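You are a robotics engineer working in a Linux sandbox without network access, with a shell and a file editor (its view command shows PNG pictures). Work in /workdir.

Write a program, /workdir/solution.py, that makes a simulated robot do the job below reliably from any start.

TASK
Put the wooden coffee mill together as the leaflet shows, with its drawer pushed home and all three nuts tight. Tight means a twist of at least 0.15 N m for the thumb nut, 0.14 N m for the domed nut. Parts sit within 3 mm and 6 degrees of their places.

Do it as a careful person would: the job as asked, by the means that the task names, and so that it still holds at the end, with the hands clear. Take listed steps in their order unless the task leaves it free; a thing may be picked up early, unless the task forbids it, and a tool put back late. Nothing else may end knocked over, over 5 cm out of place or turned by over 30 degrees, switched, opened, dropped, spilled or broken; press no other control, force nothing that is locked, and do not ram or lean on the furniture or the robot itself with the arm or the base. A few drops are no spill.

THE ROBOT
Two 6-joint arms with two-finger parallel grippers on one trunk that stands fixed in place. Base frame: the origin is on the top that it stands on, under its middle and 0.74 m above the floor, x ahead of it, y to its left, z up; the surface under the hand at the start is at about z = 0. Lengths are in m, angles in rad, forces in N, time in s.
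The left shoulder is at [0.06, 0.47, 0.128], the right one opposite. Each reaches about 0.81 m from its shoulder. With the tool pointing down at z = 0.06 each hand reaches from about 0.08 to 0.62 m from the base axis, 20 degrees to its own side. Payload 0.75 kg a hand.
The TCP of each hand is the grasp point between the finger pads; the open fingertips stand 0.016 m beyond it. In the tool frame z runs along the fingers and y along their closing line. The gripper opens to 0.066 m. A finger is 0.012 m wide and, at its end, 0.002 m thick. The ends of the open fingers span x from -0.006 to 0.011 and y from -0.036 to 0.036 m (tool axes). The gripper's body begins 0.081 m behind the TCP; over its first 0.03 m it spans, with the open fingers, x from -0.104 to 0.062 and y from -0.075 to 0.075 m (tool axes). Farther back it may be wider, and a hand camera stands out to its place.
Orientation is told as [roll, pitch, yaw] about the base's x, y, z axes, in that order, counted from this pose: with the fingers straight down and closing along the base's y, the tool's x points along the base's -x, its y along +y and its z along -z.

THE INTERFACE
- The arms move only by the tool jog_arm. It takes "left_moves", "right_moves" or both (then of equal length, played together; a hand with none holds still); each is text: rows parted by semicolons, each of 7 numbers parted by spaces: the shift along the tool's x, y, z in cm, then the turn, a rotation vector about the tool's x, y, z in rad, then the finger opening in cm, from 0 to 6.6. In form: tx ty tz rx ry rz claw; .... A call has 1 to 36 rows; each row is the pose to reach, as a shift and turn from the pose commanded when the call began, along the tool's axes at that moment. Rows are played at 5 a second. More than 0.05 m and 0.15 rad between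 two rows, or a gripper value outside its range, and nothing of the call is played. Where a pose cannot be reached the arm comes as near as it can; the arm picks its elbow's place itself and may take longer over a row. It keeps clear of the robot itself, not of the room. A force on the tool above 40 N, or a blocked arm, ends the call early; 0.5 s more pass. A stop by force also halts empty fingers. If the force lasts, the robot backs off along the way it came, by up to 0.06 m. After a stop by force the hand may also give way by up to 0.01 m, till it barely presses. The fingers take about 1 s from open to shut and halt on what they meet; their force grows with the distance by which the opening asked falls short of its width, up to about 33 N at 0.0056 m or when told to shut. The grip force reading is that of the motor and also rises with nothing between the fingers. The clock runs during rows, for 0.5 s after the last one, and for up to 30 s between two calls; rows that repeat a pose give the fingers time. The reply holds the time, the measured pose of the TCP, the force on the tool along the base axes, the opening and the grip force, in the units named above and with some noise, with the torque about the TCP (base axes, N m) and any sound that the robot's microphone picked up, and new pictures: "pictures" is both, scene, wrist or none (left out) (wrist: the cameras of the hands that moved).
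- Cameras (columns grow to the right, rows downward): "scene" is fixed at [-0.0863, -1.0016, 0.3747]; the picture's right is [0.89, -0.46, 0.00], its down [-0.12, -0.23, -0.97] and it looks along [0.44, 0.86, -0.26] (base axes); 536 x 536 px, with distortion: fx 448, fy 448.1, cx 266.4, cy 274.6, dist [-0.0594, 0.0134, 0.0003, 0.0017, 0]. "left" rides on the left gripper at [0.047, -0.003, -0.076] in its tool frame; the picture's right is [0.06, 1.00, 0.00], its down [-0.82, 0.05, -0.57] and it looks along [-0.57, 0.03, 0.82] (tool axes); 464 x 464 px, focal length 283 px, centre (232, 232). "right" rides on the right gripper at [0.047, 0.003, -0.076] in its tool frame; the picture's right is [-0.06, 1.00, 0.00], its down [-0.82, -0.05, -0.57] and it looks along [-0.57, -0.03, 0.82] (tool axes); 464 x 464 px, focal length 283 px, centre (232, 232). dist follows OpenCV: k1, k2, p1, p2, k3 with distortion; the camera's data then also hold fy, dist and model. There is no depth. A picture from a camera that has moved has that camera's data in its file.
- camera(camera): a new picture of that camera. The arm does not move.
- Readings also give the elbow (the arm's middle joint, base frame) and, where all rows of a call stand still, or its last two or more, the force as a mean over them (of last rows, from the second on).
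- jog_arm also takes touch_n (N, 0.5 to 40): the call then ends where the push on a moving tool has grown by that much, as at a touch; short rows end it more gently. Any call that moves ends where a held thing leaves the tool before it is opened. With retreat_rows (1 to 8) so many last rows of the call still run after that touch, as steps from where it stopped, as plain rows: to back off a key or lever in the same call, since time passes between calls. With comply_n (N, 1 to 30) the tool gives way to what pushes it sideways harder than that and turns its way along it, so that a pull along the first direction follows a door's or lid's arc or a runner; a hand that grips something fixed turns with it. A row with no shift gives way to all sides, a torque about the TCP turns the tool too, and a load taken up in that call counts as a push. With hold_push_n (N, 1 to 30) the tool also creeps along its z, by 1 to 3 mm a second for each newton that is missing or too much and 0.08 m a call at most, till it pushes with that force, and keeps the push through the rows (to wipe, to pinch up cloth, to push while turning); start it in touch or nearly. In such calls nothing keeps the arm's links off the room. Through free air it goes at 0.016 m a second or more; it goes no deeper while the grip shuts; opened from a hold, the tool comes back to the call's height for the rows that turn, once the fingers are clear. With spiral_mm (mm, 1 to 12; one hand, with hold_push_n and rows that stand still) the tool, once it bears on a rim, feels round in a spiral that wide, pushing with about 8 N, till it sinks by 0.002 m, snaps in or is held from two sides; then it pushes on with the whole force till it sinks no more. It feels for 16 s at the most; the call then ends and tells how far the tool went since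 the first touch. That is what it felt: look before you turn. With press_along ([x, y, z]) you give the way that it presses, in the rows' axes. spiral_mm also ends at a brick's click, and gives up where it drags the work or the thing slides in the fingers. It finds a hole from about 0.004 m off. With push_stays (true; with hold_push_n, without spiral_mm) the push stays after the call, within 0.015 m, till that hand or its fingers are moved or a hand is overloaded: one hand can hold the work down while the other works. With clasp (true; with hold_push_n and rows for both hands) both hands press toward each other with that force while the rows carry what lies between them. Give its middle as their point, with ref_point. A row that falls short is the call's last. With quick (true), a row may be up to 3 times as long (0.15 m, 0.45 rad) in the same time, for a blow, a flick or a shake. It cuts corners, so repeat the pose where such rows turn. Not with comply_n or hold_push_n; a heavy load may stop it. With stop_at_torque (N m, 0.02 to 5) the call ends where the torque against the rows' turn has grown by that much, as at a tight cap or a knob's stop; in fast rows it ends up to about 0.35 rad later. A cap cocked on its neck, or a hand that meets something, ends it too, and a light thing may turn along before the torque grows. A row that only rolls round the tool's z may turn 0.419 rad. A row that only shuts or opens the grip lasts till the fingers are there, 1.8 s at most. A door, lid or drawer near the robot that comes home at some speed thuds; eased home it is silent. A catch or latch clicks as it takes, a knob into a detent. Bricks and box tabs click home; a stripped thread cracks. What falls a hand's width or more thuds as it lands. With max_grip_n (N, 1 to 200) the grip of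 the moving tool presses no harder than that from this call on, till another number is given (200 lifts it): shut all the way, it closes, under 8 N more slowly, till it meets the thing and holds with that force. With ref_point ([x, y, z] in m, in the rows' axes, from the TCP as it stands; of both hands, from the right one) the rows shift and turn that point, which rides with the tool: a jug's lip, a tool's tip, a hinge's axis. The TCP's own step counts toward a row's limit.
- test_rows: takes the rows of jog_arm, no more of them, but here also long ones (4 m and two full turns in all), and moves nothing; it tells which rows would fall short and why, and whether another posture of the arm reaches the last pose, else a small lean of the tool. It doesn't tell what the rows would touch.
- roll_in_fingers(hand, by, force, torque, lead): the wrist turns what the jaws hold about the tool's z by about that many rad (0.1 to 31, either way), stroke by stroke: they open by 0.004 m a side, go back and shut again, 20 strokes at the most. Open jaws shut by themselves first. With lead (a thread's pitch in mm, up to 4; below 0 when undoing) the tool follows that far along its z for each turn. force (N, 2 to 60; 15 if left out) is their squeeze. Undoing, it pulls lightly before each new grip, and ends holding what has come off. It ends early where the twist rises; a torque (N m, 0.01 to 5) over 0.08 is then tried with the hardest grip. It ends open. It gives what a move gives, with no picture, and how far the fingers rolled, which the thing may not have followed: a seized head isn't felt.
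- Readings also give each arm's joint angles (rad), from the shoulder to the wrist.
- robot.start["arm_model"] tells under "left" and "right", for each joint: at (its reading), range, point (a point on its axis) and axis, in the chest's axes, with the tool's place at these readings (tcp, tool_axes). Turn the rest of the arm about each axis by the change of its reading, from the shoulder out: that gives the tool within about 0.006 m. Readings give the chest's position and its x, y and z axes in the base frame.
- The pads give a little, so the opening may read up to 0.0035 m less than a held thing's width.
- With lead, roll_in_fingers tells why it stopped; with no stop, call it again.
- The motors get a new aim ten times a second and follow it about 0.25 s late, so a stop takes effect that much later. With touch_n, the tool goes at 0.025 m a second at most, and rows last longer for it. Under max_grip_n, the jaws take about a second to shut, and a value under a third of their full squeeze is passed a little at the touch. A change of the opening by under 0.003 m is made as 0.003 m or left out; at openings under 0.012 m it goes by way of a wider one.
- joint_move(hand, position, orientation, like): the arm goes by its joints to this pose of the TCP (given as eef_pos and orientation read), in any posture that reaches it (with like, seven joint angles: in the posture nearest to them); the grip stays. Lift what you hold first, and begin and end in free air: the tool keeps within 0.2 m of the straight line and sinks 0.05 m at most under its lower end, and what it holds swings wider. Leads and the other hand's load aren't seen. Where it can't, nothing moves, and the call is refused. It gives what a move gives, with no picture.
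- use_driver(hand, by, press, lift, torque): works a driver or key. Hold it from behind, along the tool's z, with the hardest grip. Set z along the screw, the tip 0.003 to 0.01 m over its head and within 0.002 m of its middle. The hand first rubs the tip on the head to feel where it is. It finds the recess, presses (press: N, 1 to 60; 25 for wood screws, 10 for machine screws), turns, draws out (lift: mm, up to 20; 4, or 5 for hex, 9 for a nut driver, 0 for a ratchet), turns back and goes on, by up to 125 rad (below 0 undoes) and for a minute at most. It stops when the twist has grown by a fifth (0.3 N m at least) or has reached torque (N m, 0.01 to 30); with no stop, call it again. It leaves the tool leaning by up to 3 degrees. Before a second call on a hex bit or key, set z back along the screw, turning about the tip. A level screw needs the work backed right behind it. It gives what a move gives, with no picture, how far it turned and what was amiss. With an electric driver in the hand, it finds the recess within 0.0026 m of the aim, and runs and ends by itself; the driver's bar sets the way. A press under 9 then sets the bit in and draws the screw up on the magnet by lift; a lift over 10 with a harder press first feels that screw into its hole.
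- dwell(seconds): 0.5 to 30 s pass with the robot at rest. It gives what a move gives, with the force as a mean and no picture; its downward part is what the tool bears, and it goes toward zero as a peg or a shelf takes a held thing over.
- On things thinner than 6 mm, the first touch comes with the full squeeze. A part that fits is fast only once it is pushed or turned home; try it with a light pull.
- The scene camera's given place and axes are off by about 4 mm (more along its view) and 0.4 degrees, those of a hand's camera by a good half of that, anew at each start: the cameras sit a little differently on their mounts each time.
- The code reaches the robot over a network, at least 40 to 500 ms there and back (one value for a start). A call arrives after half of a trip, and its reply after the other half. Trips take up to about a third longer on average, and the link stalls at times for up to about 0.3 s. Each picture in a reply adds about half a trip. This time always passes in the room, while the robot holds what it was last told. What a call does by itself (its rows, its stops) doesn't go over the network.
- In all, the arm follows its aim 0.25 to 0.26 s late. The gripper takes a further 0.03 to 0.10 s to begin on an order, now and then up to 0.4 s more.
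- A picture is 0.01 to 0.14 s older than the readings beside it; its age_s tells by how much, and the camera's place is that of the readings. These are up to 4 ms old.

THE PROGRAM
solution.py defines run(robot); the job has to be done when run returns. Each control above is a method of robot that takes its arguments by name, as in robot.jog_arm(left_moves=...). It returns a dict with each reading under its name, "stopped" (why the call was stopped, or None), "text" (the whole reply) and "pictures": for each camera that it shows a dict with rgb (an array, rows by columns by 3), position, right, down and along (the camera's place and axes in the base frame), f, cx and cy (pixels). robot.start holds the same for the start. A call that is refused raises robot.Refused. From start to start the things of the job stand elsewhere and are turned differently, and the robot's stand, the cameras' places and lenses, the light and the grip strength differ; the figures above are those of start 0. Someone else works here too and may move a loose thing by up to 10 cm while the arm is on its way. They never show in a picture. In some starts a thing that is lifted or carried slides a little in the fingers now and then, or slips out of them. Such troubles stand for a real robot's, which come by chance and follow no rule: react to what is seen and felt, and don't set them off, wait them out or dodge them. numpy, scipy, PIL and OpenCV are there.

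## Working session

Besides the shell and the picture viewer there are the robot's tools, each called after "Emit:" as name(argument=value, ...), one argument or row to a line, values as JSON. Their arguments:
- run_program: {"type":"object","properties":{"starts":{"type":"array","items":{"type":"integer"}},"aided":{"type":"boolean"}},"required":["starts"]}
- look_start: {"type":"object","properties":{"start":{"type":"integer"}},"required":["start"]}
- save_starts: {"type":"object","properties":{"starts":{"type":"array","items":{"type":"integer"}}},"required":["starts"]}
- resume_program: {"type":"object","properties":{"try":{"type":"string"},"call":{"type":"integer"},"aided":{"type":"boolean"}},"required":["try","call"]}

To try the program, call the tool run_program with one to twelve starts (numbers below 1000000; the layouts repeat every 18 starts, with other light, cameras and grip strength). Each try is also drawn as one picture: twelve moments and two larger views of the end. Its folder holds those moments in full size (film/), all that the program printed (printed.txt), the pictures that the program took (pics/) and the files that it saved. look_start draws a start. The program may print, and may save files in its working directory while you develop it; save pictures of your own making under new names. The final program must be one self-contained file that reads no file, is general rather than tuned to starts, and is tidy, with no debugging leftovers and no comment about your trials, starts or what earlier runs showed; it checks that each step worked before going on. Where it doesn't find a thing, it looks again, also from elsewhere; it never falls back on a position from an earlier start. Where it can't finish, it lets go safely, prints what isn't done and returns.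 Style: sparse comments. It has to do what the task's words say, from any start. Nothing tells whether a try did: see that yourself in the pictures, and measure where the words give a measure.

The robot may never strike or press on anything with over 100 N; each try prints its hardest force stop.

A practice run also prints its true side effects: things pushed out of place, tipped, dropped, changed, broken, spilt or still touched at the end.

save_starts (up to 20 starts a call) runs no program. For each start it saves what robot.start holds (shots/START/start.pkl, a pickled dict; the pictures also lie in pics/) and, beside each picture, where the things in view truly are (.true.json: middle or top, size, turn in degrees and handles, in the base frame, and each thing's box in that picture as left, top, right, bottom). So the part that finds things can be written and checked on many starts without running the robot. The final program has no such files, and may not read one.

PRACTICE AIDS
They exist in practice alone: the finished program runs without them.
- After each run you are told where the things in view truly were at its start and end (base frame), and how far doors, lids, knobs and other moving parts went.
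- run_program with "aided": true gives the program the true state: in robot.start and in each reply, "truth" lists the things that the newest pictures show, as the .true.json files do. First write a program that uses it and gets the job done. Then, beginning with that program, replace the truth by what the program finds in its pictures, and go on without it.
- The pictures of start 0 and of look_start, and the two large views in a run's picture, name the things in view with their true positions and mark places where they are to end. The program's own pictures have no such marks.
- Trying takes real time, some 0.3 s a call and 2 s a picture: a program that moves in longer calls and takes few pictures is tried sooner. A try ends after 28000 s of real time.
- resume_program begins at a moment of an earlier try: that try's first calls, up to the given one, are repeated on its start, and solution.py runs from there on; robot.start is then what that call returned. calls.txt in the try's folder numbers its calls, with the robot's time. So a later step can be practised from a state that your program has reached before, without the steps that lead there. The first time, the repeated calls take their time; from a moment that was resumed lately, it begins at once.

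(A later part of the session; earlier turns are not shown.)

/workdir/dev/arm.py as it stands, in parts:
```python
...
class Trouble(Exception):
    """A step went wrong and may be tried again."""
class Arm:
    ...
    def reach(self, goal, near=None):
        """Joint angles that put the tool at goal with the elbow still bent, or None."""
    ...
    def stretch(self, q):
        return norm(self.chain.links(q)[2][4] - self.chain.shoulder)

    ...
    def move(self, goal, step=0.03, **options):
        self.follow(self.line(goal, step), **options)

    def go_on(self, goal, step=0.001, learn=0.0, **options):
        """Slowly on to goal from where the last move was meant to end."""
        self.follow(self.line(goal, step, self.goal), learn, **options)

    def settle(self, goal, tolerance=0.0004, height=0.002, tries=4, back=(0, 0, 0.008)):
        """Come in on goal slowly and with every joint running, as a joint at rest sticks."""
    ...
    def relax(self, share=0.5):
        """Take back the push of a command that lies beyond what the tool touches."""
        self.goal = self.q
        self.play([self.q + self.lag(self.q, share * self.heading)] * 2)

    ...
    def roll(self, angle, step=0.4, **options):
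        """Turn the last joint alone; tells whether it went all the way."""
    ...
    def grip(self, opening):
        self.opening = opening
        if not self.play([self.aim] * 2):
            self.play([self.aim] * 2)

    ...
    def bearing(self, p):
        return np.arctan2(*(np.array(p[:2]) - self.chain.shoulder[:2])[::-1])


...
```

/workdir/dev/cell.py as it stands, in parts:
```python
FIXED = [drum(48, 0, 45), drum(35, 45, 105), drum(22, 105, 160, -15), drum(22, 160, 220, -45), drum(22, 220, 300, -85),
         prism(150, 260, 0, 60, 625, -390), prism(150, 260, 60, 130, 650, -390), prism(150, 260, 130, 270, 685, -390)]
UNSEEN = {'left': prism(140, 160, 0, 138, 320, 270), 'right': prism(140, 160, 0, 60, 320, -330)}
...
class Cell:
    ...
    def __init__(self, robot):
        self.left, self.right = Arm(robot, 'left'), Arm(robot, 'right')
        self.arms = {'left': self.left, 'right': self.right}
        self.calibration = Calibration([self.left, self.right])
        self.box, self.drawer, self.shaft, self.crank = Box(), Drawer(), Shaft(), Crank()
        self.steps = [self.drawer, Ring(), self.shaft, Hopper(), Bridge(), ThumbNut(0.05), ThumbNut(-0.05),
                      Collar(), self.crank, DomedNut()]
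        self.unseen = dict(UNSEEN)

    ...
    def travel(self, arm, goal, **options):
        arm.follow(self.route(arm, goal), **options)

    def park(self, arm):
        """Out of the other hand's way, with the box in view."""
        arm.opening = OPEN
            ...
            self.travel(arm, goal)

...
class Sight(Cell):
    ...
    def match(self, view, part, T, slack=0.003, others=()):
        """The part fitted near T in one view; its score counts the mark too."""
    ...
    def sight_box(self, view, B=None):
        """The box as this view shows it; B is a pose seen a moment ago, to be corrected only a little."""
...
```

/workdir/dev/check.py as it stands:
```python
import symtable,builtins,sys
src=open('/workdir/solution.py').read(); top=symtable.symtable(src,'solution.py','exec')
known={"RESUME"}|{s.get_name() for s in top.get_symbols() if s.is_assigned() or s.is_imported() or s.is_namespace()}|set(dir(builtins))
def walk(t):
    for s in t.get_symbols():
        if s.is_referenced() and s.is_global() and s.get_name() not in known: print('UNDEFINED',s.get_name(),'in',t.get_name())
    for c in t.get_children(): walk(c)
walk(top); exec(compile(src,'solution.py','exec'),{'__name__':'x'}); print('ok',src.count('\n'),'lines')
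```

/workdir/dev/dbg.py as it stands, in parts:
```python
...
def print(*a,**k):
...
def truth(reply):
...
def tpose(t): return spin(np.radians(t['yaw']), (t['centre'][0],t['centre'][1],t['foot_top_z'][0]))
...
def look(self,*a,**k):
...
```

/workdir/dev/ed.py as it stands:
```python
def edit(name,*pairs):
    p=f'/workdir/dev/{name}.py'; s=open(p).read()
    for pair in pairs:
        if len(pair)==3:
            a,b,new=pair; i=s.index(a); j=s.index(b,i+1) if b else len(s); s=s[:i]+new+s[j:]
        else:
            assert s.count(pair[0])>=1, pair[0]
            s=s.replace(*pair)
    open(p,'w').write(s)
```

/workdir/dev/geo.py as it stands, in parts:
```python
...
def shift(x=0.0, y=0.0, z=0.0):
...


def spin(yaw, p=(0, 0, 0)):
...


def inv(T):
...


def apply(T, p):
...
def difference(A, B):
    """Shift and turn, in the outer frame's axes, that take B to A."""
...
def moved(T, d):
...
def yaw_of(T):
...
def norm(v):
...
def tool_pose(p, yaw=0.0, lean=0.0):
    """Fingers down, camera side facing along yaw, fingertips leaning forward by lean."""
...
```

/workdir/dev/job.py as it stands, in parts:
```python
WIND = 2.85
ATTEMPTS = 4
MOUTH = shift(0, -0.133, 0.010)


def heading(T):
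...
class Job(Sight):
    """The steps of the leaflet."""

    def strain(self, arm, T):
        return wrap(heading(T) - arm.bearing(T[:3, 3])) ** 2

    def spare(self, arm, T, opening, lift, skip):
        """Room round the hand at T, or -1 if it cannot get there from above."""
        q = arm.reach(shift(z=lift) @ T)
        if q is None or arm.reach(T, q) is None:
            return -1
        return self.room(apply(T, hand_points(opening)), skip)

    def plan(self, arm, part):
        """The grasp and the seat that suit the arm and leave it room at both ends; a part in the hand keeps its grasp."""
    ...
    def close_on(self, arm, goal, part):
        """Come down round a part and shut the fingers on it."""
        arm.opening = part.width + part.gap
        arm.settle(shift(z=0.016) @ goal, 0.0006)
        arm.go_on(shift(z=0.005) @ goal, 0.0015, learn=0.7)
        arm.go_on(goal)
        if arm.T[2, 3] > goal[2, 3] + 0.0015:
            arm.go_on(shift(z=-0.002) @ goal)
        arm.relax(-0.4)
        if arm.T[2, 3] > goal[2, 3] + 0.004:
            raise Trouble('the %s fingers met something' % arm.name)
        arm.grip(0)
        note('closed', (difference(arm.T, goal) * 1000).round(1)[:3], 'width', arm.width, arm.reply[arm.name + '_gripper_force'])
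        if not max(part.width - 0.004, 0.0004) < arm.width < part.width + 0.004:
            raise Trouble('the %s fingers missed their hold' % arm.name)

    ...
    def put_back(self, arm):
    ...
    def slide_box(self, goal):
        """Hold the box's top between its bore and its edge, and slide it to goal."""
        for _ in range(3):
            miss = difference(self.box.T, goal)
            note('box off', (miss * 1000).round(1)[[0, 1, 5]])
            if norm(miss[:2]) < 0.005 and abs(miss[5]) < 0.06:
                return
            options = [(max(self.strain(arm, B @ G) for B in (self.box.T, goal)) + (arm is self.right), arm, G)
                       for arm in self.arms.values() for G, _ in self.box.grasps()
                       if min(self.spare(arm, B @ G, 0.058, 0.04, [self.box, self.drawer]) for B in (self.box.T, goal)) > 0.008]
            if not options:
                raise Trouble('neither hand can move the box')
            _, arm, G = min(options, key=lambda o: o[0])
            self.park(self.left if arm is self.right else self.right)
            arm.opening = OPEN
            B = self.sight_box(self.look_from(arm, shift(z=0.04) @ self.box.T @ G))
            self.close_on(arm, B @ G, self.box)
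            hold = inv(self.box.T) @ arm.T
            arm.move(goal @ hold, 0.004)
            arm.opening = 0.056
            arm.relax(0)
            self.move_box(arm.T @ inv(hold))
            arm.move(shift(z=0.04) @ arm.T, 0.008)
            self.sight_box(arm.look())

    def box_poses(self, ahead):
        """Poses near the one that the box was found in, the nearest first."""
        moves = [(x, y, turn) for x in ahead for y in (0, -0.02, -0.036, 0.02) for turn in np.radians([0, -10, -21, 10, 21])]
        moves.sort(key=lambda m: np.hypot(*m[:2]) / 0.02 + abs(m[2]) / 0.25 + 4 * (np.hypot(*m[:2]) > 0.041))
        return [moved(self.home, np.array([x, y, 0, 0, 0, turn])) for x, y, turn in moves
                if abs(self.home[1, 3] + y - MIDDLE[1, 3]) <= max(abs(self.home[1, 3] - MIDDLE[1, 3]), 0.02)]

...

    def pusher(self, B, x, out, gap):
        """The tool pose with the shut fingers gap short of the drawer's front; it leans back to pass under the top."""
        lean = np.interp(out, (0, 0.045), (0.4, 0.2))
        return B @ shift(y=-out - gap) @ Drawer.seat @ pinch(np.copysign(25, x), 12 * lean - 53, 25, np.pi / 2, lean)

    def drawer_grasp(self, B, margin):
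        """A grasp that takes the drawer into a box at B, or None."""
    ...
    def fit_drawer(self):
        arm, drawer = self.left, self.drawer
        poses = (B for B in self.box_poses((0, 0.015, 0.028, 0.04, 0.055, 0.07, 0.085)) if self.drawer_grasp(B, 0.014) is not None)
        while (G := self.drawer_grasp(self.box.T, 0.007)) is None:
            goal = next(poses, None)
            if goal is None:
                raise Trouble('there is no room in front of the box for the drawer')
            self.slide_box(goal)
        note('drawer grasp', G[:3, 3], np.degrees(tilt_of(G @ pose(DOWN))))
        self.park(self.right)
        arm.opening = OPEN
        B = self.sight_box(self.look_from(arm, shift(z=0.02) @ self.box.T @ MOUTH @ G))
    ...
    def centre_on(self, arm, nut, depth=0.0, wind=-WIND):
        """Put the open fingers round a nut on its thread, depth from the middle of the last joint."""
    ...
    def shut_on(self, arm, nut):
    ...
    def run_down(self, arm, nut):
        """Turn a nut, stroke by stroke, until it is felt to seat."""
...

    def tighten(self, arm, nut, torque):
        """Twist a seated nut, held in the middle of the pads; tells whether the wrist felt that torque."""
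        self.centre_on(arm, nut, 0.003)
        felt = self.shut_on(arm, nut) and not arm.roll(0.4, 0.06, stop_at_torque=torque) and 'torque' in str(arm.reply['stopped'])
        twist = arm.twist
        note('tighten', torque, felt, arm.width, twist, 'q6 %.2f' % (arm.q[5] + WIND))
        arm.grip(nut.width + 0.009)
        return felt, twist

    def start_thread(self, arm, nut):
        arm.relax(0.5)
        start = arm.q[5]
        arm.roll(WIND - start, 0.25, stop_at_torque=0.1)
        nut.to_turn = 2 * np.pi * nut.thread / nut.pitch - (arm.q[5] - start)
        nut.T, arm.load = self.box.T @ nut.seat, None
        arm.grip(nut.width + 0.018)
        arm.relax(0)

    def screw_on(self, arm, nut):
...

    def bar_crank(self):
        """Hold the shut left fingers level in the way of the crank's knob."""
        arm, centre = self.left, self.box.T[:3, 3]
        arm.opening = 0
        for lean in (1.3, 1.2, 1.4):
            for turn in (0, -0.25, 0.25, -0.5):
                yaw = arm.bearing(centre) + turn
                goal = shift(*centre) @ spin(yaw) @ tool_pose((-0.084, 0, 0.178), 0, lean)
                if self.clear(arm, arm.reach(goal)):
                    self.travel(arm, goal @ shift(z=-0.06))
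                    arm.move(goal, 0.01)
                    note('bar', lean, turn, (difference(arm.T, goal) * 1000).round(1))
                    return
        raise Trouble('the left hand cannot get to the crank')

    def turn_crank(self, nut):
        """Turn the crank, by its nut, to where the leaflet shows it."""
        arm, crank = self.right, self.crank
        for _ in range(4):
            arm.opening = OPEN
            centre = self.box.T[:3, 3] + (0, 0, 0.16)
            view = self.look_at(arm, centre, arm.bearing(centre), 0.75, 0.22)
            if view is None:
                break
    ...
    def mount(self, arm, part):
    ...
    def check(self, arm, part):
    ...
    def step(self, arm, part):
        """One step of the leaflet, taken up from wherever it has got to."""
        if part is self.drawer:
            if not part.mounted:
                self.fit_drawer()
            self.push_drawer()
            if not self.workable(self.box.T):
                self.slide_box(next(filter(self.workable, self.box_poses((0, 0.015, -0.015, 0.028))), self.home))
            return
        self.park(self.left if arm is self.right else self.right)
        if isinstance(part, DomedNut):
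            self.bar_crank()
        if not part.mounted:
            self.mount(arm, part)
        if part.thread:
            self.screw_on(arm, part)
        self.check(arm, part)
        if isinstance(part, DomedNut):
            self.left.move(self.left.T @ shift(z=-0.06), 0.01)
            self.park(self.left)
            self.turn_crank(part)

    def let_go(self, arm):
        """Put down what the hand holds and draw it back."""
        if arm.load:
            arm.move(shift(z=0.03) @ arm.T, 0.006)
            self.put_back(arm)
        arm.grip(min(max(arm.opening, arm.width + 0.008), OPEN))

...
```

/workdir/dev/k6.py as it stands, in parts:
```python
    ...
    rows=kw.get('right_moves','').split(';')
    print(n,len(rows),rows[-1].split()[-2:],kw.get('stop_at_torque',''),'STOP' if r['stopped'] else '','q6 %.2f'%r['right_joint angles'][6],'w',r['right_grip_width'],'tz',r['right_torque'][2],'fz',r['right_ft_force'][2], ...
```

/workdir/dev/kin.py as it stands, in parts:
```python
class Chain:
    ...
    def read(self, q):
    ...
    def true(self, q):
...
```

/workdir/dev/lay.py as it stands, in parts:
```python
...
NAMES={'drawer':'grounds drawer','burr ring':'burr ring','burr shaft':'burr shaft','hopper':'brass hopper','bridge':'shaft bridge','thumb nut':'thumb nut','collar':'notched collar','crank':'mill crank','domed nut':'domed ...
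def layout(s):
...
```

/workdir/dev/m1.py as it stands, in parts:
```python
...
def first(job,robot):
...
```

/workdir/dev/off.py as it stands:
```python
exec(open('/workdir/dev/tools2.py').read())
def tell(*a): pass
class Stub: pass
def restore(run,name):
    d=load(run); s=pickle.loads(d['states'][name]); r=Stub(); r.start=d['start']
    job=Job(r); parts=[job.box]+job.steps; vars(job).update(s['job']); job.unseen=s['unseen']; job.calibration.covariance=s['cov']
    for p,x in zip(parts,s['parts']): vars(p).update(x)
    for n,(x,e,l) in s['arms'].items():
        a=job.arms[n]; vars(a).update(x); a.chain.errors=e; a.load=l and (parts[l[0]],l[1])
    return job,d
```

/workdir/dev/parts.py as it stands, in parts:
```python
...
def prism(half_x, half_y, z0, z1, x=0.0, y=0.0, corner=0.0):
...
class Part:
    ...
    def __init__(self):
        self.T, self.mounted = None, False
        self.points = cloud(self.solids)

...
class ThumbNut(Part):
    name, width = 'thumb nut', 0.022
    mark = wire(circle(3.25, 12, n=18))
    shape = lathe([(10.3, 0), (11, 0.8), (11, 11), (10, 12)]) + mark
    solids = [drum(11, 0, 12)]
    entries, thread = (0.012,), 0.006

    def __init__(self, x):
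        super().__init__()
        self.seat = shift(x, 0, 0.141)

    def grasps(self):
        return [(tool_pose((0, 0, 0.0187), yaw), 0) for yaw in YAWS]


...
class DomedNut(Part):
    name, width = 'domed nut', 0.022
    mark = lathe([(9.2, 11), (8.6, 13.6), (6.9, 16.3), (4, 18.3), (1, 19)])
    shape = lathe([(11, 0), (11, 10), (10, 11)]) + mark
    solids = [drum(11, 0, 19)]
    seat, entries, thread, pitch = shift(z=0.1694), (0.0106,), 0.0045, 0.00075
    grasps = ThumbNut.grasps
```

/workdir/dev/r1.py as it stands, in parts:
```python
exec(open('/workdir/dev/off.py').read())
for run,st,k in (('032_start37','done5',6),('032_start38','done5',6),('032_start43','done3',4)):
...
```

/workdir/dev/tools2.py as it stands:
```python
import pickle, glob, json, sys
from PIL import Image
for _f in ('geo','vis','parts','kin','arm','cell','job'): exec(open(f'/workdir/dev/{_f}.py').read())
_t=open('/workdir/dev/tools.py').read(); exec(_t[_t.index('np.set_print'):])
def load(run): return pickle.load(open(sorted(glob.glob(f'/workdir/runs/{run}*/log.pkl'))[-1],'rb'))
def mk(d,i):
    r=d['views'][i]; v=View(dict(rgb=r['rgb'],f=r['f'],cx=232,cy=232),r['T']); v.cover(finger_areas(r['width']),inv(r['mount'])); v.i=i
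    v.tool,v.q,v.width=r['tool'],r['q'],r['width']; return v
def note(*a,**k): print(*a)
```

```bash
cd /workdir; export OMP_NUM_THREADS=1; python3 - <<'E'
exec(open('dev/ed.py').read())
edit('cell',("         prism(150, 260, 0, 60, 625, -390), prism(150, 260, 60, 130, 650, -390), prism(150, 260, 130, 270, 685, -390)]",
 "         *(prism(150, 260, z, z + 45, 622 + 0.7 * z, -390) for z in range(0, 270, 45))]"),
 ("ThumbNut(0.05), ThumbNut(-0.05)","ThumbNut(-0.05), ThumbNut(0.05)"))
edit('parts',("    entries, thread = (0.012,), 0.006\n","    entries, thread, shoulder, span = (0.012,), 0.006, 0.012, 0.018\n"),
 ("(0.0106,), 0.0045, 0.00075\n","(0.0106,), 0.0045, 0.00075\n    shoulder, span = 0.011, 0.0\n"),
 ("self.T, self.mounted = None, False","self.T, self.mounted, self.tight = None, False, False"))
edit('job',("    def box_poses(","    def pusher(",'''    def box_poses(self):
        """Poses of the box that suit both hands, the nearest to where it was found first."""
        moves = [(x, y, turn) for x in np.arange(-0.03, 0.09, 0.014) for y in np.arange(-0.108, 0.07, 0.012)
                 for turn in np.radians([0, -10, -20, 10, 20])]
        moves.sort(key=lambda m: np.hypot(*m[:2]) / 0.02 + abs(m[2]) / 0.25)
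        poses = (moved(self.home, np.array([x, y, 0, 0, 0, turn])) for x, y, turn in moves)
        return (B for B in poses if self.workable(B, 0.01))

    def workable(self, B, margin=0.0):
        """Whether the left hand reaches the middle of a box at B, and the right hand its far post."""
        middle, post = B[:2, 3] - self.left.chain.shoulder[:2], (apply(B, (-0.05, 0, 0)) - self.right.chain.shoulder)[:2]
        return norm(middle) < 0.592 - margin and norm(post) < 0.525 - margin

'''),
("        poses = (B for B in self.box_poses((0, 0.015, 0.028, 0.04, 0.055, 0.07, 0.085)) if self.drawer_grasp(B, 0.014) is not None)\n        while (G := self.drawer_grasp(self.box.T, 0.007)) is None:",
 "        poses = (B for B in self.box_poses() if self.drawer_grasp(B, 0.014) is not None)\n        while (G := self.drawer_grasp(self.box.T, 0.007)) is None or not self.workable(self.box.T):"),
("            if not self.workable(self.box.T):\n                self.slide_box(next(filter(self.workable, self.box_poses((0, 0.015, -0.015, 0.028))), self.home))",
 "            if not self.workable(self.box.T, -0.003):\n                self.slide_box(next(self.box_poses()))"),
("    def tighten(","    def start_thread(",'''    def stroke(self, arm, torque):
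        """A short turn; tells whether the wrist felt that torque."""
        felt = not arm.roll(0.42, 0.06, stop_at_torque=torque) and 'torque' in str(arm.reply['stopped'])
        note('stroke', torque, felt, arm.width, arm.twist, arm.reply['right_ft_force'][2], 'q6 %.2f' % (arm.q[5] + WIND), *[t['yaw'] for n, t in truth(SPY[0].last).items() if 'nut' in n and t['centre'][2] > 0.1])
        return felt

    def tighten(self, arm, nut, torque):
        """Twist a seated nut, held in the middle of the pads."""
        self.centre_on(arm, nut, 0.003)
        felt = self.shut_on(arm, nut) and self.stroke(arm, torque)
        arm.grip(nut.width + 0.009)
        return felt

    def bear_down(self, arm, nut):
        """Twist a nut on which the grip alone slips, with the fingertips pressed on its shoulder."""
        shoulder = apply(self.sight_box(arm.look()) @ nut.seat, (0, 0, nut.shoulder + 0.0157))
        arm.move(shift(z=shoulder[2] + 0.01 - arm.T[2, 3]) @ arm.T, 0.005)
        arm.roll(-WIND - arm.q[5])
        goal = tool_pose(shoulder, heading(arm.T)) @ shift(-0.004)
        arm.grip(nut.span or nut.width + 0.009)
        arm.settle(shift(z=0.0025) @ goal, 0.0005, 0.001)
        arm.grip(nut.span)
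        arm.go_on(shift(z=-0.014) @ goal, 0.003)
        note('bear', (difference(arm.T, goal) * 1000).round(1)[:3])
        felt = self.stroke(arm, 0.2)
        arm.relax(0)
        arm.move(shift(z=0.006) @ goal, 0.004)
        arm.grip(nut.width + 0.018)
        return felt

'''),
("        for _ in range(3):\n            self.run_down(arm, nut)","    def bar_crank(",'''        for _ in range(3):
            self.run_down(arm, nut)
            tell(NAMES[nut.name], 'crank', 'mill box')
            nut.tight = self.tighten(arm, nut, 0.1) and (any(self.tighten(arm, nut, torque) for torque in TORQUES)
                                                         or any(self.bear_down(arm, nut) for _ in range(5))
                                                         or self.tighten(arm, nut, 0.12))
            if nut.tight:
                arm.move(shift(z=0.025) @ arm.T, 0.005)
                return
        raise Trouble('the %s does not come tight' % nut.name)

'''),
("ATTEMPTS = 4\n","ATTEMPTS = 4\nTORQUES = (0.22, 0.22, 0.22, 0.2, 0.2, 0.18)\n"),
("    def bar_crank(","    def turn_crank(",'''    def bar_crank(self):
        """Hold the shut left fingers level in the way of the crank's knob."""
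        arm, centre = self.left, self.box.T[:3, 3]
        plane = shift(*centre) @ spin(arm.bearing(centre))
        goal = plane @ tool_pose((-0.084, 0, 0.178), 0, 1.3)
        arm.opening = 0
        # The wrist is straightened in the plane of the arm, where it cannot flip.
        way = [plane @ tool_pose((-0.2, 0, 0.22), 0, 0.2), goal @ shift(z=-0.06)]
        for T in way:
            self.travel(arm, T)
        self.way_back = way[::-1]
        arm.move(goal, 0.01)

    def unbar_crank(self):
        if self.way_back:
            self.left.move(self.way_back[0], 0.01)
            self.travel(self.left, self.way_back[1])
        self.way_back = None

'''),
("        self.park(self.left if arm is self.right else self.right)\n        if isinstance(part, DomedNut):","    def let_go(",'''        self.park(self.left if arm is self.right else self.right)
        if isinstance(part, DomedNut) and not part.tight:
            self.bar_crank()
        if not part.mounted:
            self.mount(arm, part)
        if part.thread and not part.tight:
            self.screw_on(arm, part)
        self.check(arm, part)
        if isinstance(part, DomedNut):
            self.unbar_crank()
            self.park(self.left)
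            self.turn_crank(part)

'''),
("        if arm.load:\n            arm.move(shift(z=0.03) @ arm.T, 0.006)\n            self.put_back(arm)\n","        if arm is self.left:\n            self.unbar_crank()\n        if arm.load:\n            arm.move(shift(z=0.03) @ arm.T, 0.006)\n            self.put_back(arm)\n"),
('''    """The steps of the leaflet."""

''','''    """The steps of the leaflet."""
    way_back = None

'''))
E
cat > dev/k1.py <<'E'
exec(open('/workdir/dev/lay.py').read())
def note(*a,**k): pass
for s in range(18):
    job=layout(s); job.home=job.box.T; t=time.time()
    ok=job.drawer_grasp(job.box.T,0.007) is not None and job.workable(job.box.T)
    B=job.box.T if ok else next((B for B in job.box_poses() if job.drawer_grasp(B,0.014) is not None),None)
    if B is None: print(s,'NONE'); continue
    d=difference(B,job.home); out=[]; job.box.T=B
    for p in job.steps:
        if p is not job.drawer:
            arm=job.arms[p.hand]
            try: G,seat=job.plan(arm,p); out.append('%.3f'%arm.stretch(arm.reach(shift(z=p.entries[0]+0.02)@B@seat@G)))
            except Trouble: out.append('FAIL')
        p.T=B@p.seat; p.mounted=True
    print(s,B[:2,3].round(3),np.degrees(yaw_of(B)).round(),'move %.0f %.0f'%(norm(d[:2])*1000,np.degrees(d[5])),*out,'%.0fs'%(time.time()-t))
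E
python3 dev/k1.py; ./b m5
```

```text
0 [ 0.245 -0.07 ] -116.0 move 29 -10 0.583 0.572 0.572 0.527 0.557 0.471 0.530 0.530 0.528 8s
1 [ 0.243 -0.042] -122.0 move 17 -20 0.558 0.549 0.576 0.548 0.578 0.493 0.551 0.550 0.549 6s
2 [ 0.265 -0.057] -93.0 move 84 0 0.578 0.567 0.573 0.545 0.572 0.492 0.547 0.547 0.545 7s
3 [ 0.231 -0.046] -128.0 move 2 -10 0.558 0.548 0.572 0.541 0.570 0.487 0.544 0.544 0.542 5s
4 [ 0.253 -0.04 ] -83.0 move 26 0 0.559 0.549 0.571 0.553 0.578 0.504 0.555 0.555 0.554 6s
5 [ 0.257 -0.07 ] -92.0 move 24 0 0.551 0.576 0.569 0.532 0.558 0.480 0.534 0.534 0.532 8s
6 [ 0.282 -0.065] -75.0 move 35 -20 0.555 0.580 0.572 0.545 0.565 0.502 0.548 0.547 0.546 11s
7 [ 0.204 -0.028] -129.0 move 20 -10 0.569 0.561 0.566 0.548 0.576 0.495 0.550 0.550 0.548 4s
8 [ 0.28  -0.062] -74.0 move 49 0 0.552 0.576 0.570 0.546 0.566 0.504 0.549 0.548 0.547 8s
9 [ 0.252 -0.053] -85.0 move 35 -20 0.570 0.562 0.570 0.543 0.568 0.493 0.545 0.545 0.543 12s
10 [ 0.249 -0.078] -121.0 move 29 0 0.555 0.580 0.575 0.523 0.552 0.467 0.525 0.525 0.523 8s
11 [ 0.271 -0.033] -71.0 move 0 0 0.560 0.550 0.573 0.565 0.585 0.522 0.567 0.567 0.566 6s
12 [ 0.253 -0.046] -92.0 move 26 -20 0.564 0.555 0.569 0.549 0.576 0.496 0.551 0.551 0.549 11s
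13 [ 0.269 -0.073] -73.0 move 29 -10 0.557 0.581 0.572 0.534 0.552 0.491 0.536 0.536 0.535 11s
14 [ 0.257 -0.069] -92.0 move 29 0 0.550 0.575 0.568 0.532 0.559 0.480 0.535 0.535 0.533 8s
15 [ 0.254 -0.053] -110.0 move 17 0 0.571 0.560 0.573 0.544 0.574 0.488 0.546 0.546 0.544 5s
16 [ 0.257 -0.06 ] -116.0 move 24 0 0.577 0.567 0.576 0.540 0.570 0.483 0.542 0.542 0.540 6s
17 [ 0.243 -0.08 ] -101.0 move 12 -10 0.557 0.579 0.568 0.519 0.547 0.464 0.521 0.521 0.520 8s
ok 1792 lines
```

Emit:
run_program(
  starts=[42,38,37,43],
  aided=true,
)

```text
start 42: the program ran to its end; ended at 450 s after 205 calls; force stops 0; side effects: none; picture: runs/037_start42/film.png
truly, at the start (base frame, m): mill box middle [0.256, -0.089, 0.077], turned -55.0 degrees; grounds drawer middle [0.276, 0.276, 0.031], turned -92.0 degrees; burr ring middle [0.393, 0.288, 0.027], turned -92.0 degrees; burr shaft middle [0.375, 0.188, 0.075], turned -92.0 degrees; brass hopper middle [0.243, 0.142, 0.027], turned -92.0 degrees; shaft bridge middle [0.416, -0.319, 0.026], turned -86.0 degrees; notched collar middle [0.303, -0.417, 0.015], turned -86.0 degrees; mill crank middle [0.338, -0.318, 0.04], turned -86.0 degrees; domed nut middle [0.239, -0.371, 0.02], turned -86.0 degrees; thumb nut middle [0.241, -0.25, 0.016], turned -86.0 degrees; thumb nut middle [0.245, -0.31, 0.016], turned -86.0 degrees; mill fittings board middle [0.327, -0.325, 0.011], turned -86.0 degrees; mill parts board middle [0.315, 0.21, 0.012], turned -92.0 degrees; box mill leaflet middle [0.626, -0.394, 0.133], turned -85.0 degrees
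truly, at the end (base frame, m): 
truly, parts that move: pink cake box right front ear turns from 90 (shut) to 0 (open) degrees: -0 at the start, -0 to -0 on the way, -0 at the end; pink cake box front wall turns from 90 (shut) to 0 (open) degrees: 0 at the start, 0 to 0 on the way, 0 at the end

start 38: the program ran to its end; ended at 1592 s after 664 calls; force stops 0; side effects: none; picture: runs/037_start38/film.png
truly, at the start (base frame, m): mill box middle [0.267, 0.027, 0.077], turned -93.0 degrees; grounds drawer middle [0.275, 0.358, 0.031], turned -97.0 degrees; burr ring middle [0.392, 0.359, 0.027], turned -97.0 degrees; burr shaft middle [0.365, 0.261, 0.075], turned -97.0 degrees; brass hopper middle [0.23, 0.228, 0.027], turned -97.0 degrees; shaft bridge middle [0.417, -0.299, 0.026], turned -87.0 degrees; notched collar middle [0.302, -0.395, 0.015], turned -87.0 degrees; mill crank middle [0.339, -0.296, 0.04], turned -87.0 degrees; domed nut middle [0.239, -0.348, 0.02], turned -87.0 degrees; thumb nut middle [0.243, -0.228, 0.016], turned -87.0 degrees; thumb nut middle [0.246, -0.288, 0.016], turned -87.0 degrees; mill fittings board middle [0.327, -0.304, 0.011], turned -87.0 degrees; box mill leaflet middle [0.617, -0.387, 0.133], turned -88.0 degrees; mill parts board middle [0.308, 0.288, 0.012], turned -97.0 degrees
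truly, at the end (base frame, m): mill box middle [0.266, -0.056, 0.077], turned -95.0 degrees; grounds drawer middle [0.246, -0.055, 0.031], turned -95.0 degrees; burr ring middle [0.268, -0.056, 0.092], turned -131.0 degrees; burr shaft middle [0.267, -0.057, 0.117], turned -105.0 degrees; brass hopper middle [0.269, -0.056, 0.116], turned -112.0 degrees; shaft bridge middle [0.267, -0.057, 0.138], turned -95.0 degrees; notched collar middle [0.267, -0.058, 0.154], turned -11.0 degrees; mill crank middle [0.264, -0.101, 0.178], turned -94.0 degrees; domed nut middle [0.267, -0.058, 0.178], turned 178.0 degrees; thumb nut middle [0.272, -0.006, 0.147], turned -80.0 degrees; thumb nut middle [0.263, -0.106, 0.147], turned -63.0 degrees; mill fittings board middle [0.327, -0.304, 0.011], turned -87.0 degrees; mill parts board middle [0.308, 0.288, 0.012], turned -97.0 degrees; box mill leaflet middle [0.617, -0.387, 0.133], turned -88.0 degrees

start 37: the program ran to its end; ended at 1361 s after 607 calls; force stops 0; side effects: none; picture: runs/037_start37/film.png
truly, at the start (base frame, m): mill box middle [0.231, -0.03, 0.077], turned -102.0 degrees; grounds drawer middle [0.279, 0.267, 0.031], turned -89.0 degrees; burr ring middle [0.395, 0.285, 0.027], turned -89.0 degrees; burr shaft middle [0.382, 0.184, 0.075], turned -89.0 degrees; brass hopper middle [0.253, 0.132, 0.027], turned -89.0 degrees; shaft bridge middle [0.417, -0.333, 0.026], turned -89.0 degrees; notched collar middle [0.298, -0.424, 0.015], turned -89.0 degrees; mill crank middle [0.339, -0.327, 0.04], turned -89.0 degrees; domed nut middle [0.237, -0.375, 0.02], turned -89.0 degrees; thumb nut middle [0.246, -0.255, 0.016], turned -89.0 degrees; thumb nut middle [0.246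, -0.315, 0.016], turned -89.0 degrees; mill parts board middle [0.321, 0.203, 0.012], turned -89.0 degrees; mill fittings board middle [0.327, -0.334, 0.011], turned -89.0 degrees; box mill leaflet middle [0.578, -0.438, 0.133], turned -92.0 degrees
truly, at the end (base frame, m): mill box middle [0.246, -0.052, 0.077], turned -116.0 degrees; grounds drawer middle [0.229, -0.042, 0.031], turned -116.0 degrees; burr ring middle [0.247, -0.053, 0.092], turned -129.0 degrees; burr shaft middle [0.247, -0.053, 0.117], turned -124.0 degrees; brass hopper middle [0.246, -0.053, 0.116], turned -144.0 degrees; shaft bridge middle [0.247, -0.053, 0.138], turned -116.0 degrees; notched collar middle [0.247, -0.054, 0.154], turned -34.0 degrees; mill crank middle [0.229, -0.094, 0.177], turned -114.0 degrees; domed nut middle [0.246, -0.054, 0.179], turned 166.0 degrees; thumb nut middle [0.269, -0.007, 0.147], turned -89.0 degrees; thumb nut middle [0.225, -0.097, 0.147], turned -73.0 degrees; mill fittings board middle [0.327, -0.334, 0.011], turned -89.0 degrees; mill parts board middle [0.321, 0.203, 0.012], turned -89.0 degrees; box mill leaflet middle [0.578, -0.438, 0.133], turned -92.0 degrees
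truly, parts that move: pink cake box front wall turns from 90 (shut) to 0 (open) degrees: 0 at the start, 0 to 0 on the way, 0 at the end; pink cake box right front ear turns from 90 (shut) to 0 (open) degrees: -0 at the start, -0 to -0 on the way, -0 at the end

start 43: the program ran to its end; ended at 554 s after 256 calls; force stops 0; side effects: none; picture: runs/037_start43/film.png
truly, at the start (base frame, m): mill box middle [0.22, -0.016, 0.077], turned -119.0 degrees; grounds drawer middle [0.287, 0.319, 0.031], turned -97.0 degrees; burr ring middle [0.404, 0.319, 0.027], turned -97.0 degrees; burr shaft middle [0.377, 0.222, 0.075], turned -97.0 degrees; brass hopper middle [0.242, 0.188, 0.027], turned -97.0 degrees; shaft bridge middle [0.416, -0.29, 0.026], turned -93.0 degrees; notched collar middle [0.291, -0.373, 0.015], turned -93.0 degrees; mill crank middle [0.338, -0.279, 0.04], turned -93.0 degrees; domed nut middle [0.234, -0.32, 0.02], turned -93.0 degrees; thumb nut middle [0.251, -0.201, 0.016], turned -93.0 degrees; thumb nut middle [0.247, -0.261, 0.016], turned -93.0 degrees; mill fittings board middle [0.326, -0.285, 0.011], turned -93.0 degrees; mill parts board middle [0.32, 0.249, 0.012], turned -97.0 degrees; box mill leaflet middle [0.627, -0.386, 0.133], turned -91.0 degrees
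truly, at the end (base frame, m): mill box middle [0.222, -0.04, 0.077], turned -129.0 degrees; grounds drawer middle [0.207, -0.026, 0.031], turned -129.0 degrees; burr ring middle [0.224, -0.041, 0.092], turned -151.0 degrees; burr shaft middle [0.223, -0.04, 0.117], turned -126.0 degrees; brass hopper middle [0.173, 0.111, 0.031], turned -103.0 degrees; shaft bridge middle [0.416, -0.29, 0.026], turned -93.0 degrees; notched collar middle [0.291, -0.373, 0.015], turned -93.0 degrees; mill crank middle [0.338, -0.279, 0.04], turned -93.0 degrees; domed nut middle [0.234, -0.32, 0.02], turned -93.0 degrees; thumb nut middle [0.251, -0.201, 0.016], turned -93.0 degrees; thumb nut middle [0.247, -0.261, 0.016], turned -93.0 degrees; mill parts board middle [0.32, 0.249, 0.012], turned -97.0 degrees; mill fittings board middle [0.326, -0.285, 0.011], turned -93.0 degrees; box mill leaflet middle [0.627, -0.386, 0.133], turned -91.0 degrees
```

```bash
cd /workdir; cat > q <<'E'
#!/usr/bin/env python3
# q RUN: short digest
import glob,sys,re
for f in sorted(glob.glob(f'/workdir/runs/{sys.argv[1]}*/out.txt')):
    print('##',f.split('/')[-2]); row=[]
    L=[re.sub(r' +',' ',re.sub(r' *<\d+ v\d+>','',l.strip())) for l in open(f)]
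    def out(s):
        global row
        if row: print('  ',' '.join(row)); row=[]
        if s: print(s[:210])
    for l in L:
        m=re.match(r'\[(\d+)\] (\S+) ?(.*)',l); w=m.group(3).split() if m else []; k=m.group(2) if m else ''
        if k=='plan': row.append('|%s %s'%(m.group(1),w[0][:6] if w[0]!='burr' else w[1]))
        elif k=='sunk': row.append('s'+w[1])
        elif k=='wiggle': row.append('w'+w[-1])
        elif k=='closed': F=w[-1]
        elif k=='run': row.append('rd'+w[-1])
        elif k=='stroke': row.append('%s%s'%(w[0][1:],'!' if w[1]=='True' else ''))
        elif k=='bear': row.append('B')
        elif k=='in': row.append('in')
        elif k=='drawer' and w[0]=='out': row.append('out'+w[1])
        elif k=='crank': row.append('crank'+w[1])
        elif k=='load':
            a,b=map(float,w[0].split('/'))
            if b>a+0.05: row.append('slid')
            if max(a,b)<0.55: row.append('load%.2f'%max(a,b))
        elif k=='seated': 
            sc=float(next(x for x in w if re.match(r'0\.\d\d',x)))
            if sc<0.55: row.append('seated%.2f'%sc)
        elif k=='box':
            if w[0]=='off': row.append('off'+''.join(w[1:]).replace('.',' ')[:0])
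            elif float(w[0])<0.55: row.append('box'+w[0])
        elif k=='refind':
            sc=float(next(x for x in w if re.match(r'-?0\.\d\d',x)))
            if sc<0.55: row.append('refind%.2f'%sc)
        elif k in('survey','cal','fingers','key','drawer','find') or 'torque grew' in l or l.startswith(('TRUTH','== STATE','File','^','~','raise','try:','job.','self.','return','arm.')): pass
        else: out(l)
    out('')
    T=[l for l in L if l.startswith('TRUTH')]
    print('   grip',F,'END',re.sub(r'grounds |burr |brass |shaft b|notched |mill |TRUTH ','',T[-1]) if T else '')
E
chmod +x q; ./q 037; grep -h "stroke\|bear" runs/037_start42/out.txt | cut -c1-100
```

```text
## 037_start37
   off off load0.52 in out42.2 out0.6 |114 ring s-0.1 |147 shaft slid s-0.4 |180 hopper s-1.1 |210 bridge s0.3 |246 thumb s5.4 rd-0.3 .1! .22! |326 thumb s1.2 rd-0.7 .1! .22! |407 collar s-1.9 |441 crank s-0.7 |475 domed s4.7 rd-4.9 .1! .22 .22 .22 .2! crank-123 crank1
   grip 32.9 END box [0.246, -0.052] -116/0; drawer [ -2 -20 31] 0/0; ring [ 0 1 92] -13/0; shaft [ 0 1 117] -8/1; hopper [ 1 0 116] -28/0; ridge [ 0 1 138] 0/0; collar [ 1 2 154] 82/1; crank [ 45 3 177] 2/1; domed nut [ 2 1 179] 282/1; thumb nut [-51 1 147] 27/0; thumb nut2 [ 50 1 147] 43/0; fittings board [218 196 11] 27/0; parts board [-262 -44 12] 27/0; box leaflet [201 468 133] 24/0
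## 037_start38
   off off in out42.1 out-0.1 |114 ring refind0.07
Trouble with the burr ring: the burr ring is not where it was.
   |128 ring s-0.8 |158 shaft s-0.3 |193 hopper s-0.2 |221 bridge s-0.2 |257 thumb s6.3 rd-0.3 .1! .22 .22! |346 thumb s2.2 rd-0.9 .1! .22! |435 collar s-1.5 |470 crank s-0.5 |501 domed refind0.48
[514] jog_arm NOTE stopped in row 6 (right hand): the held thing left the tool
Trouble with the domed nut: the domed nut slipped out of the fingers.
   |532 domed s3.8 rd-5.1 .1! .22 .22 .22 .2! crank-143 crank1
   grip 27.9 END box [0.266, -0.056] -95/0; drawer [ 1 -20 31] 0/0; ring [ 0 2 92] -36/0; shaft [ 1 1 117] -10/1; hopper [ 0 3 116] -17/0; ridge [ 1 1 138] 0/0; collar [ 2 1 154] 84/1; crank [ 45 2 178] 1/1; domed nut [ 2 1 178] 273/1; thumb nut [-50 2 147] 15/0; thumb nut2 [ 50 1 147] 32/0; fittings board [242 82 11] 8/0; parts board [-346 12 12] -2/0; box leaflet [299 379 133] 7/0
## 037_start42
   off off off off in out41.9 out0.1 |127 ring
[143] jog_arm NOTE heard: thud|stopped in row 21 (left hand): the held thing left the tool
Trouble with the burr ring: the burr ring slipped out of the fingers.
Trouble with the burr ring: the burr ring is not to be seen.
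Trouble with the burr ring: the burr ring is not to be seen.
Trouble with the burr ring: the burr ring is not to be seen.
Traceback (most recent call last):
<run_path>.Trouble: the burr ring is not done
   grip 20.4 END box [0.268, -0.065] -75/0; ring [-96 100 25] 129/58
## 037_start43
   off off slid in out42.6 out-0.5 |116 ring s-0.3 |146 shaft s-0.6 |182 hopper slid
[194] jog_arm NOTE stopped in row 7 (left hand): the held thing left the tool
Trouble with the hopper: the hopper slipped out of the fingers.
Trouble with the hopper: the hopper is not to be seen.
Trouble with the hopper: the hopper is not to be seen.
Trouble with the hopper: the hopper is not to be seen.
Traceback (most recent call last):
<run_path>.Trouble: the hopper is not done
   grip 30.4 END box [0.222, -0.04] -129/0; hopper [ -87 -133 31] 26/66
```

```bash
cd /workdir; export OMP_NUM_THREADS=1; ls runs | tail -5; python3 dev/check.py; python3 - <<'E'
exec(open('/workdir/dev/off.py').read())
import os
for f in sorted(glob.glob('/workdir/runs/0[23]*/log.pkl')):
    out=open(f.replace('log.pkl','out.txt')).read()
    if 'slipped out' not in out: continue
    d=pickle.load(open(f,'rb'))
    for n,(k,kw,r) in enumerate(d['log']):
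        if r['stopped'] and 'left the tool' in r['stopped']:
            h='left' if 'left_moves' in kw else 'right'
            shut=max(i for i in range(n) if d['log'][i][2].get(h+'_grip_width',0)>d['log'][n-1][2][h+'_grip_width']+0.004)+1
            r0=d['log'][shut][2]
            print(f.split('/')[-2],n,h,'shut at',r0[h+'_eef_pos'],'lost at',r[h+'_eef_pos'],'dt %.1f'%(r['time_s']-r0['time_s']),'F',r0[h+'_gripper_force'],'widths',[d['log'][i][2][h+'_grip_width'] for i in range(shut,n+1)])
E
grep -h "load" runs/037_start4[23]/out.txt | tail -12 | cut -c1-170
```

```text
036_start38
037_start37
037_start38
037_start42
037_start43
ok 1792 lines
[107] load 0.64/0.64 404 [ -0.7   0.2  -0.4  -9.  -20.5  -2.5]  <8 v38>
[111] load 0.62/0.64 403 [ -0.8   0.3   0.8 -12.4 -14.9  -3.3]  <10 v40>
[142] load 0.71/0.71 431 [-0.4 -0.3 -0.   2.  -2.4 -0. ]  <18 v46>
[94] load 0.60/0.67 399 [  0.1   0.1   0.1 -15.7 -15.1  -5.4] [  0.1   0.    2.1 -27.9  -2.6  -8.2] <6 v36>
[98] load 0.63/0.65 399 [  0.2   0.3   0.6 -20.1 -13.1  -5.7]  <8 v38>
[129] load 0.81/0.81 392 [-0.2  0.2  0.3 -3.  -0.8 -0. ]  <16 v44>
[131] load 0.77/0.78 393 [-0.1  0.1  0.3  2.6  0.7  0. ]  <17 v45>
[133] load 0.79/0.79 399 [-0.2  0.1  0.4 -1.1 -5.6  0. ]  <19 v46>
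[159] load 0.67/0.70 233 [ -2.2   0.3  -0.1  -1.7 -22.7 -18.6]  <25 v50>
[161] load 0.66/0.66 235 [ -1.9   0.3   0.1   0.  -17.1  -4.9]  <26 v51>
[163] load 0.66/0.68 234 [ -1.8   0.4   0.1  -2.1 -16.7 -14.1]  <28 v52>
[193] load 0.55/0.83 619 [  2.7   0.4  -1.2 -30.9  27.8   0. ] [  2.4   0.3  -1.7 -12.9 -12.8   0. ] <34 v56>Traceback (most recent call last):
  File "<stdin>", line 10, in <module>
  File "<stdin>", line 10, in <genexpr>
KeyError: 'left_grip_width'
```

View /workdir/runs/037_start42/film.png

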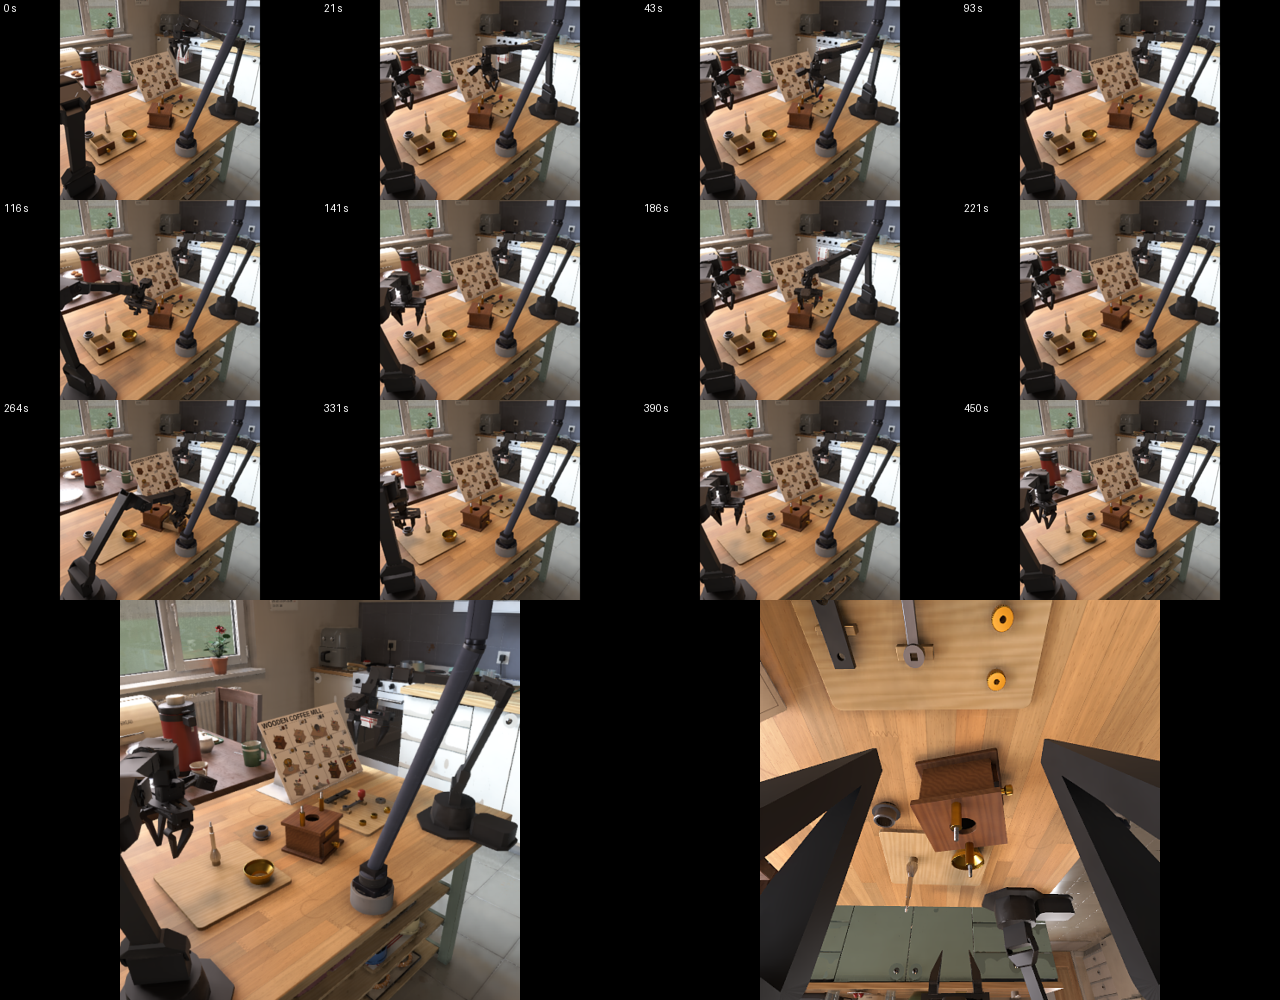

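```bash
cd /workdir; export OMP_NUM_THREADS=1; python3 - <<'E'
exec(open('/workdir/dev/off.py').read())
for f in sorted(glob.glob('/workdir/runs/0[23]*/log.pkl')):
    out=open(f.replace('log.pkl','out.txt')).read()
    if 'slipped out' not in out: continue
    d=pickle.load(open(f,'rb')); L=[x for x in d['log'] if x[0]!='camera']
    for n,(k,kw,r) in enumerate(L):
        if r['stopped'] and 'left the tool' in r['stopped']:
            h='left' if 'left_moves' in kw else 'right'
            shut=max(i for i in range(n) if L[i][2][h+'_grip_width']>L[n-1][2][h+'_grip_width']+0.004)+1
            r0=L[shut][2]
            print(f.split('/')[-2],h,'shut at',np.round(r0[h+'_eef_pos'],3),'lost at',np.round(r[h+'_eef_pos'],3),'dt %.1f'%(r['time_s']-r0['time_s']),'F',r0[h+'_gripper_force'],[L[i][2][h+'_grip_width'] for i in range(shut,n+1)],len(kw[h+'_moves'].split(';')),r['stopped'][:18])
E
grep -c "" runs/03[127]*/out.txt | head -20; ./q 032 | grep -c slid; ./q 032 | grep "slid" | sed 's/ rd[^|]*//g; s/ s-\?[0-9.]*[0-9]//g' | cut -c1-200
```

```text
029_start22 left shut at [0.236 0.112 0.05 ] lost at [0.235 0.074 0.174] dt 6.1 F 31.7 [0.0021, 0.0021, 0.0] 18 stopped in row 9 (
030_start22 left shut at [0.298 0.154 0.05 ] lost at [ 0.262 -0.01   0.116] dt 30.3 F 32.6 [0.0022, 0.0022, 0.0021, 0.0021, 0.0022, 0.0024, 0.0026, 0.0026, 0.0046, 0.0046, 0.0048, 0.0] 7 stopped in row 4 (
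032_start36 right shut at [ 0.235 -0.369  0.028] lost at [ 0.274 -0.251  0.132] dt 4.6 F 33.1 [0.0208, 0.0208, 0.0] 14 stopped in row 6 (
033_start42 right shut at [ 0.415 -0.32   0.035] lost at [ 0.413 -0.321  0.06 ] dt 2.0 F 21.1 [0.0211, 0.0] 6 stopped in row 6 (
037_start38 right shut at [ 0.242 -0.352  0.027] lost at [ 0.243 -0.353  0.056] dt 2.6 F 28.3 [0.0208, 0.0] 6 stopped in row 6 (
037_start42 left shut at [0.394 0.287 0.053] lost at [0.246 0.012 0.217] dt 8.5 F 20.4 [0.0393, 0.0393, 0.0129] 21 stopped in row 21 
037_start43 left shut at [0.208 0.169 0.052] lost at [0.21  0.071 0.188] dt 6.4 F 30.4 [0.002, 0.002, 0.0] 11 stopped in row 7 (
runs/031_start23/out.txt:213
runs/031_start29/out.txt:207
runs/032_start36/out.txt:222
runs/032_start37/out.txt:143
runs/032_start38/out.txt:139
runs/032_start39/out.txt:250
runs/032_start42/out.txt:243
runs/032_start43/out.txt:103
runs/037_start37/out.txt:217
runs/037_start38/out.txt:234
runs/037_start42/out.txt:77
runs/037_start43/out.txt:103
4
   off off in out43.4 out0.4 |115 ring |144 shaft slid |177 hopper |206 bridge |242 thumb
   slid in out41.0 out0.2 off |101 ring |131 shaft |164 hopper |194 bridge |230 thumb
   off off in out42.9 out0.4 |118 ring |151 shaft |189 hopper slid slid |220 bridge |256 thumb
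   in out42.3 out-0.5 |102 ring slid |133 shaft |170 hopper slid
```

```bash
cd /workdir; export OMP_NUM_THREADS=1; python3 - <<'E'
exec(open('/workdir/dev/lay.py').read())
for s in (0,1,2,5,7,12,16):
    seen={}
    for f in glob.glob(f'/workdir/shots/{s}/pics/*.true.json'): seen.update(truth({'truth':json.load(open(f))['things']}))
    for b,names in (('mill fittings board',('shaft bridge','mill crank','notched collar','domed nut','thumb nut','thumb nut2')),('mill parts board',('grounds drawer','burr ring','burr shaft','brass hopper'))):
        if b in seen: print(s,seen[b]['size'],seen[b]['yaw'],[(apply(inv(tpose(seen[b])),seen[n]['centre'])[:2]*1000).round().astype(int).tolist() for n in names if n in seen])
d=load('037_start38'); print([(i,v['n'],v['call']) for i,v in enumerate(d['views']) if v['call']>495][:14])
E
./s 037_start38 c3 v12 v13 v15 v28 v29 v31
```

```text
0 [0.24, 0.26, 0.022] -90.0 [[0, 90], [-6, 12], [90, -30], [40, -90], [-80, -80], [-20, -80]]
0 [0.26, 0.26, 0.024] -92.0 [[-65, -40], [-79, 75], [21, 60]]
1 [0.24, 0.26, 0.022] -89.0 [[1, 90], [-7, 12], [89, -31], [39, -91], [-80, -80], [-20, -81]]
1 [0.26, 0.26, 0.024] -89.0 [[-65, -41], [-81, 75], [20, 61], [70, -69]]
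2 [0.24, 0.26, 0.022] -87.0 [[0, 90], [-7, 12], [90, -30], [39, -90], [-80, -80], [-20, -80]]
2 [0.26, 0.26, 0.024] -97.0 [[-65, -41], [-81, 75], [20, 60], [69, -70]]
5 [0.24, 0.26, 0.022] -98.0 [[-1, 90], [-7, 11], [90, -30], [41, -90], [-80, -81], [-19, -80]]
5 [0.26, 0.26, 0.024] -90.0 [[-65, -41], [-80, 75], [20, 60], [70, -70]]
7 [0.24, 0.26, 0.022] -93.0 [[0, 90], [-7, 12], [90, -30], [40, -90], [-80, -79], [-20, -80]]
7 [0.26, 0.26, 0.024] -97.0 [[-65, -41], [-80, 75], [20, 60], [70, -70]]
12 [0.24, 0.26, 0.022] -90.0 [[0, 90], [-7, 12], [89, -30], [39, -90], [-81, -80], [-21, -80]]
12 [0.26, 0.26, 0.024] -90.0 [[-65, -41], [-80, 75], [20, 60]]
16 [0.24, 0.26, 0.022] -97.0 [[0, 90], [-6, 11], [90, -30], [40, -91], [-80, -80], [-19, -80]]
16 [0.26, 0.26, 0.024] -89.0 [[-65, -42], [-81, 74], [19, 60], [70, -70]]
[(104, 'right', 498), (105, 'right', 503), (106, 'right', 505), (107, 'right', 521), (108, 'right', 523), (109, 'right', 525), (110, 'right', 527), (111, 'right', 529), (112, 'right', 534), (113, 'right', 536), (114, 'right', 545), (115, 'right', 547), (116, 'right', 549), (117, 'right', 561)]
```

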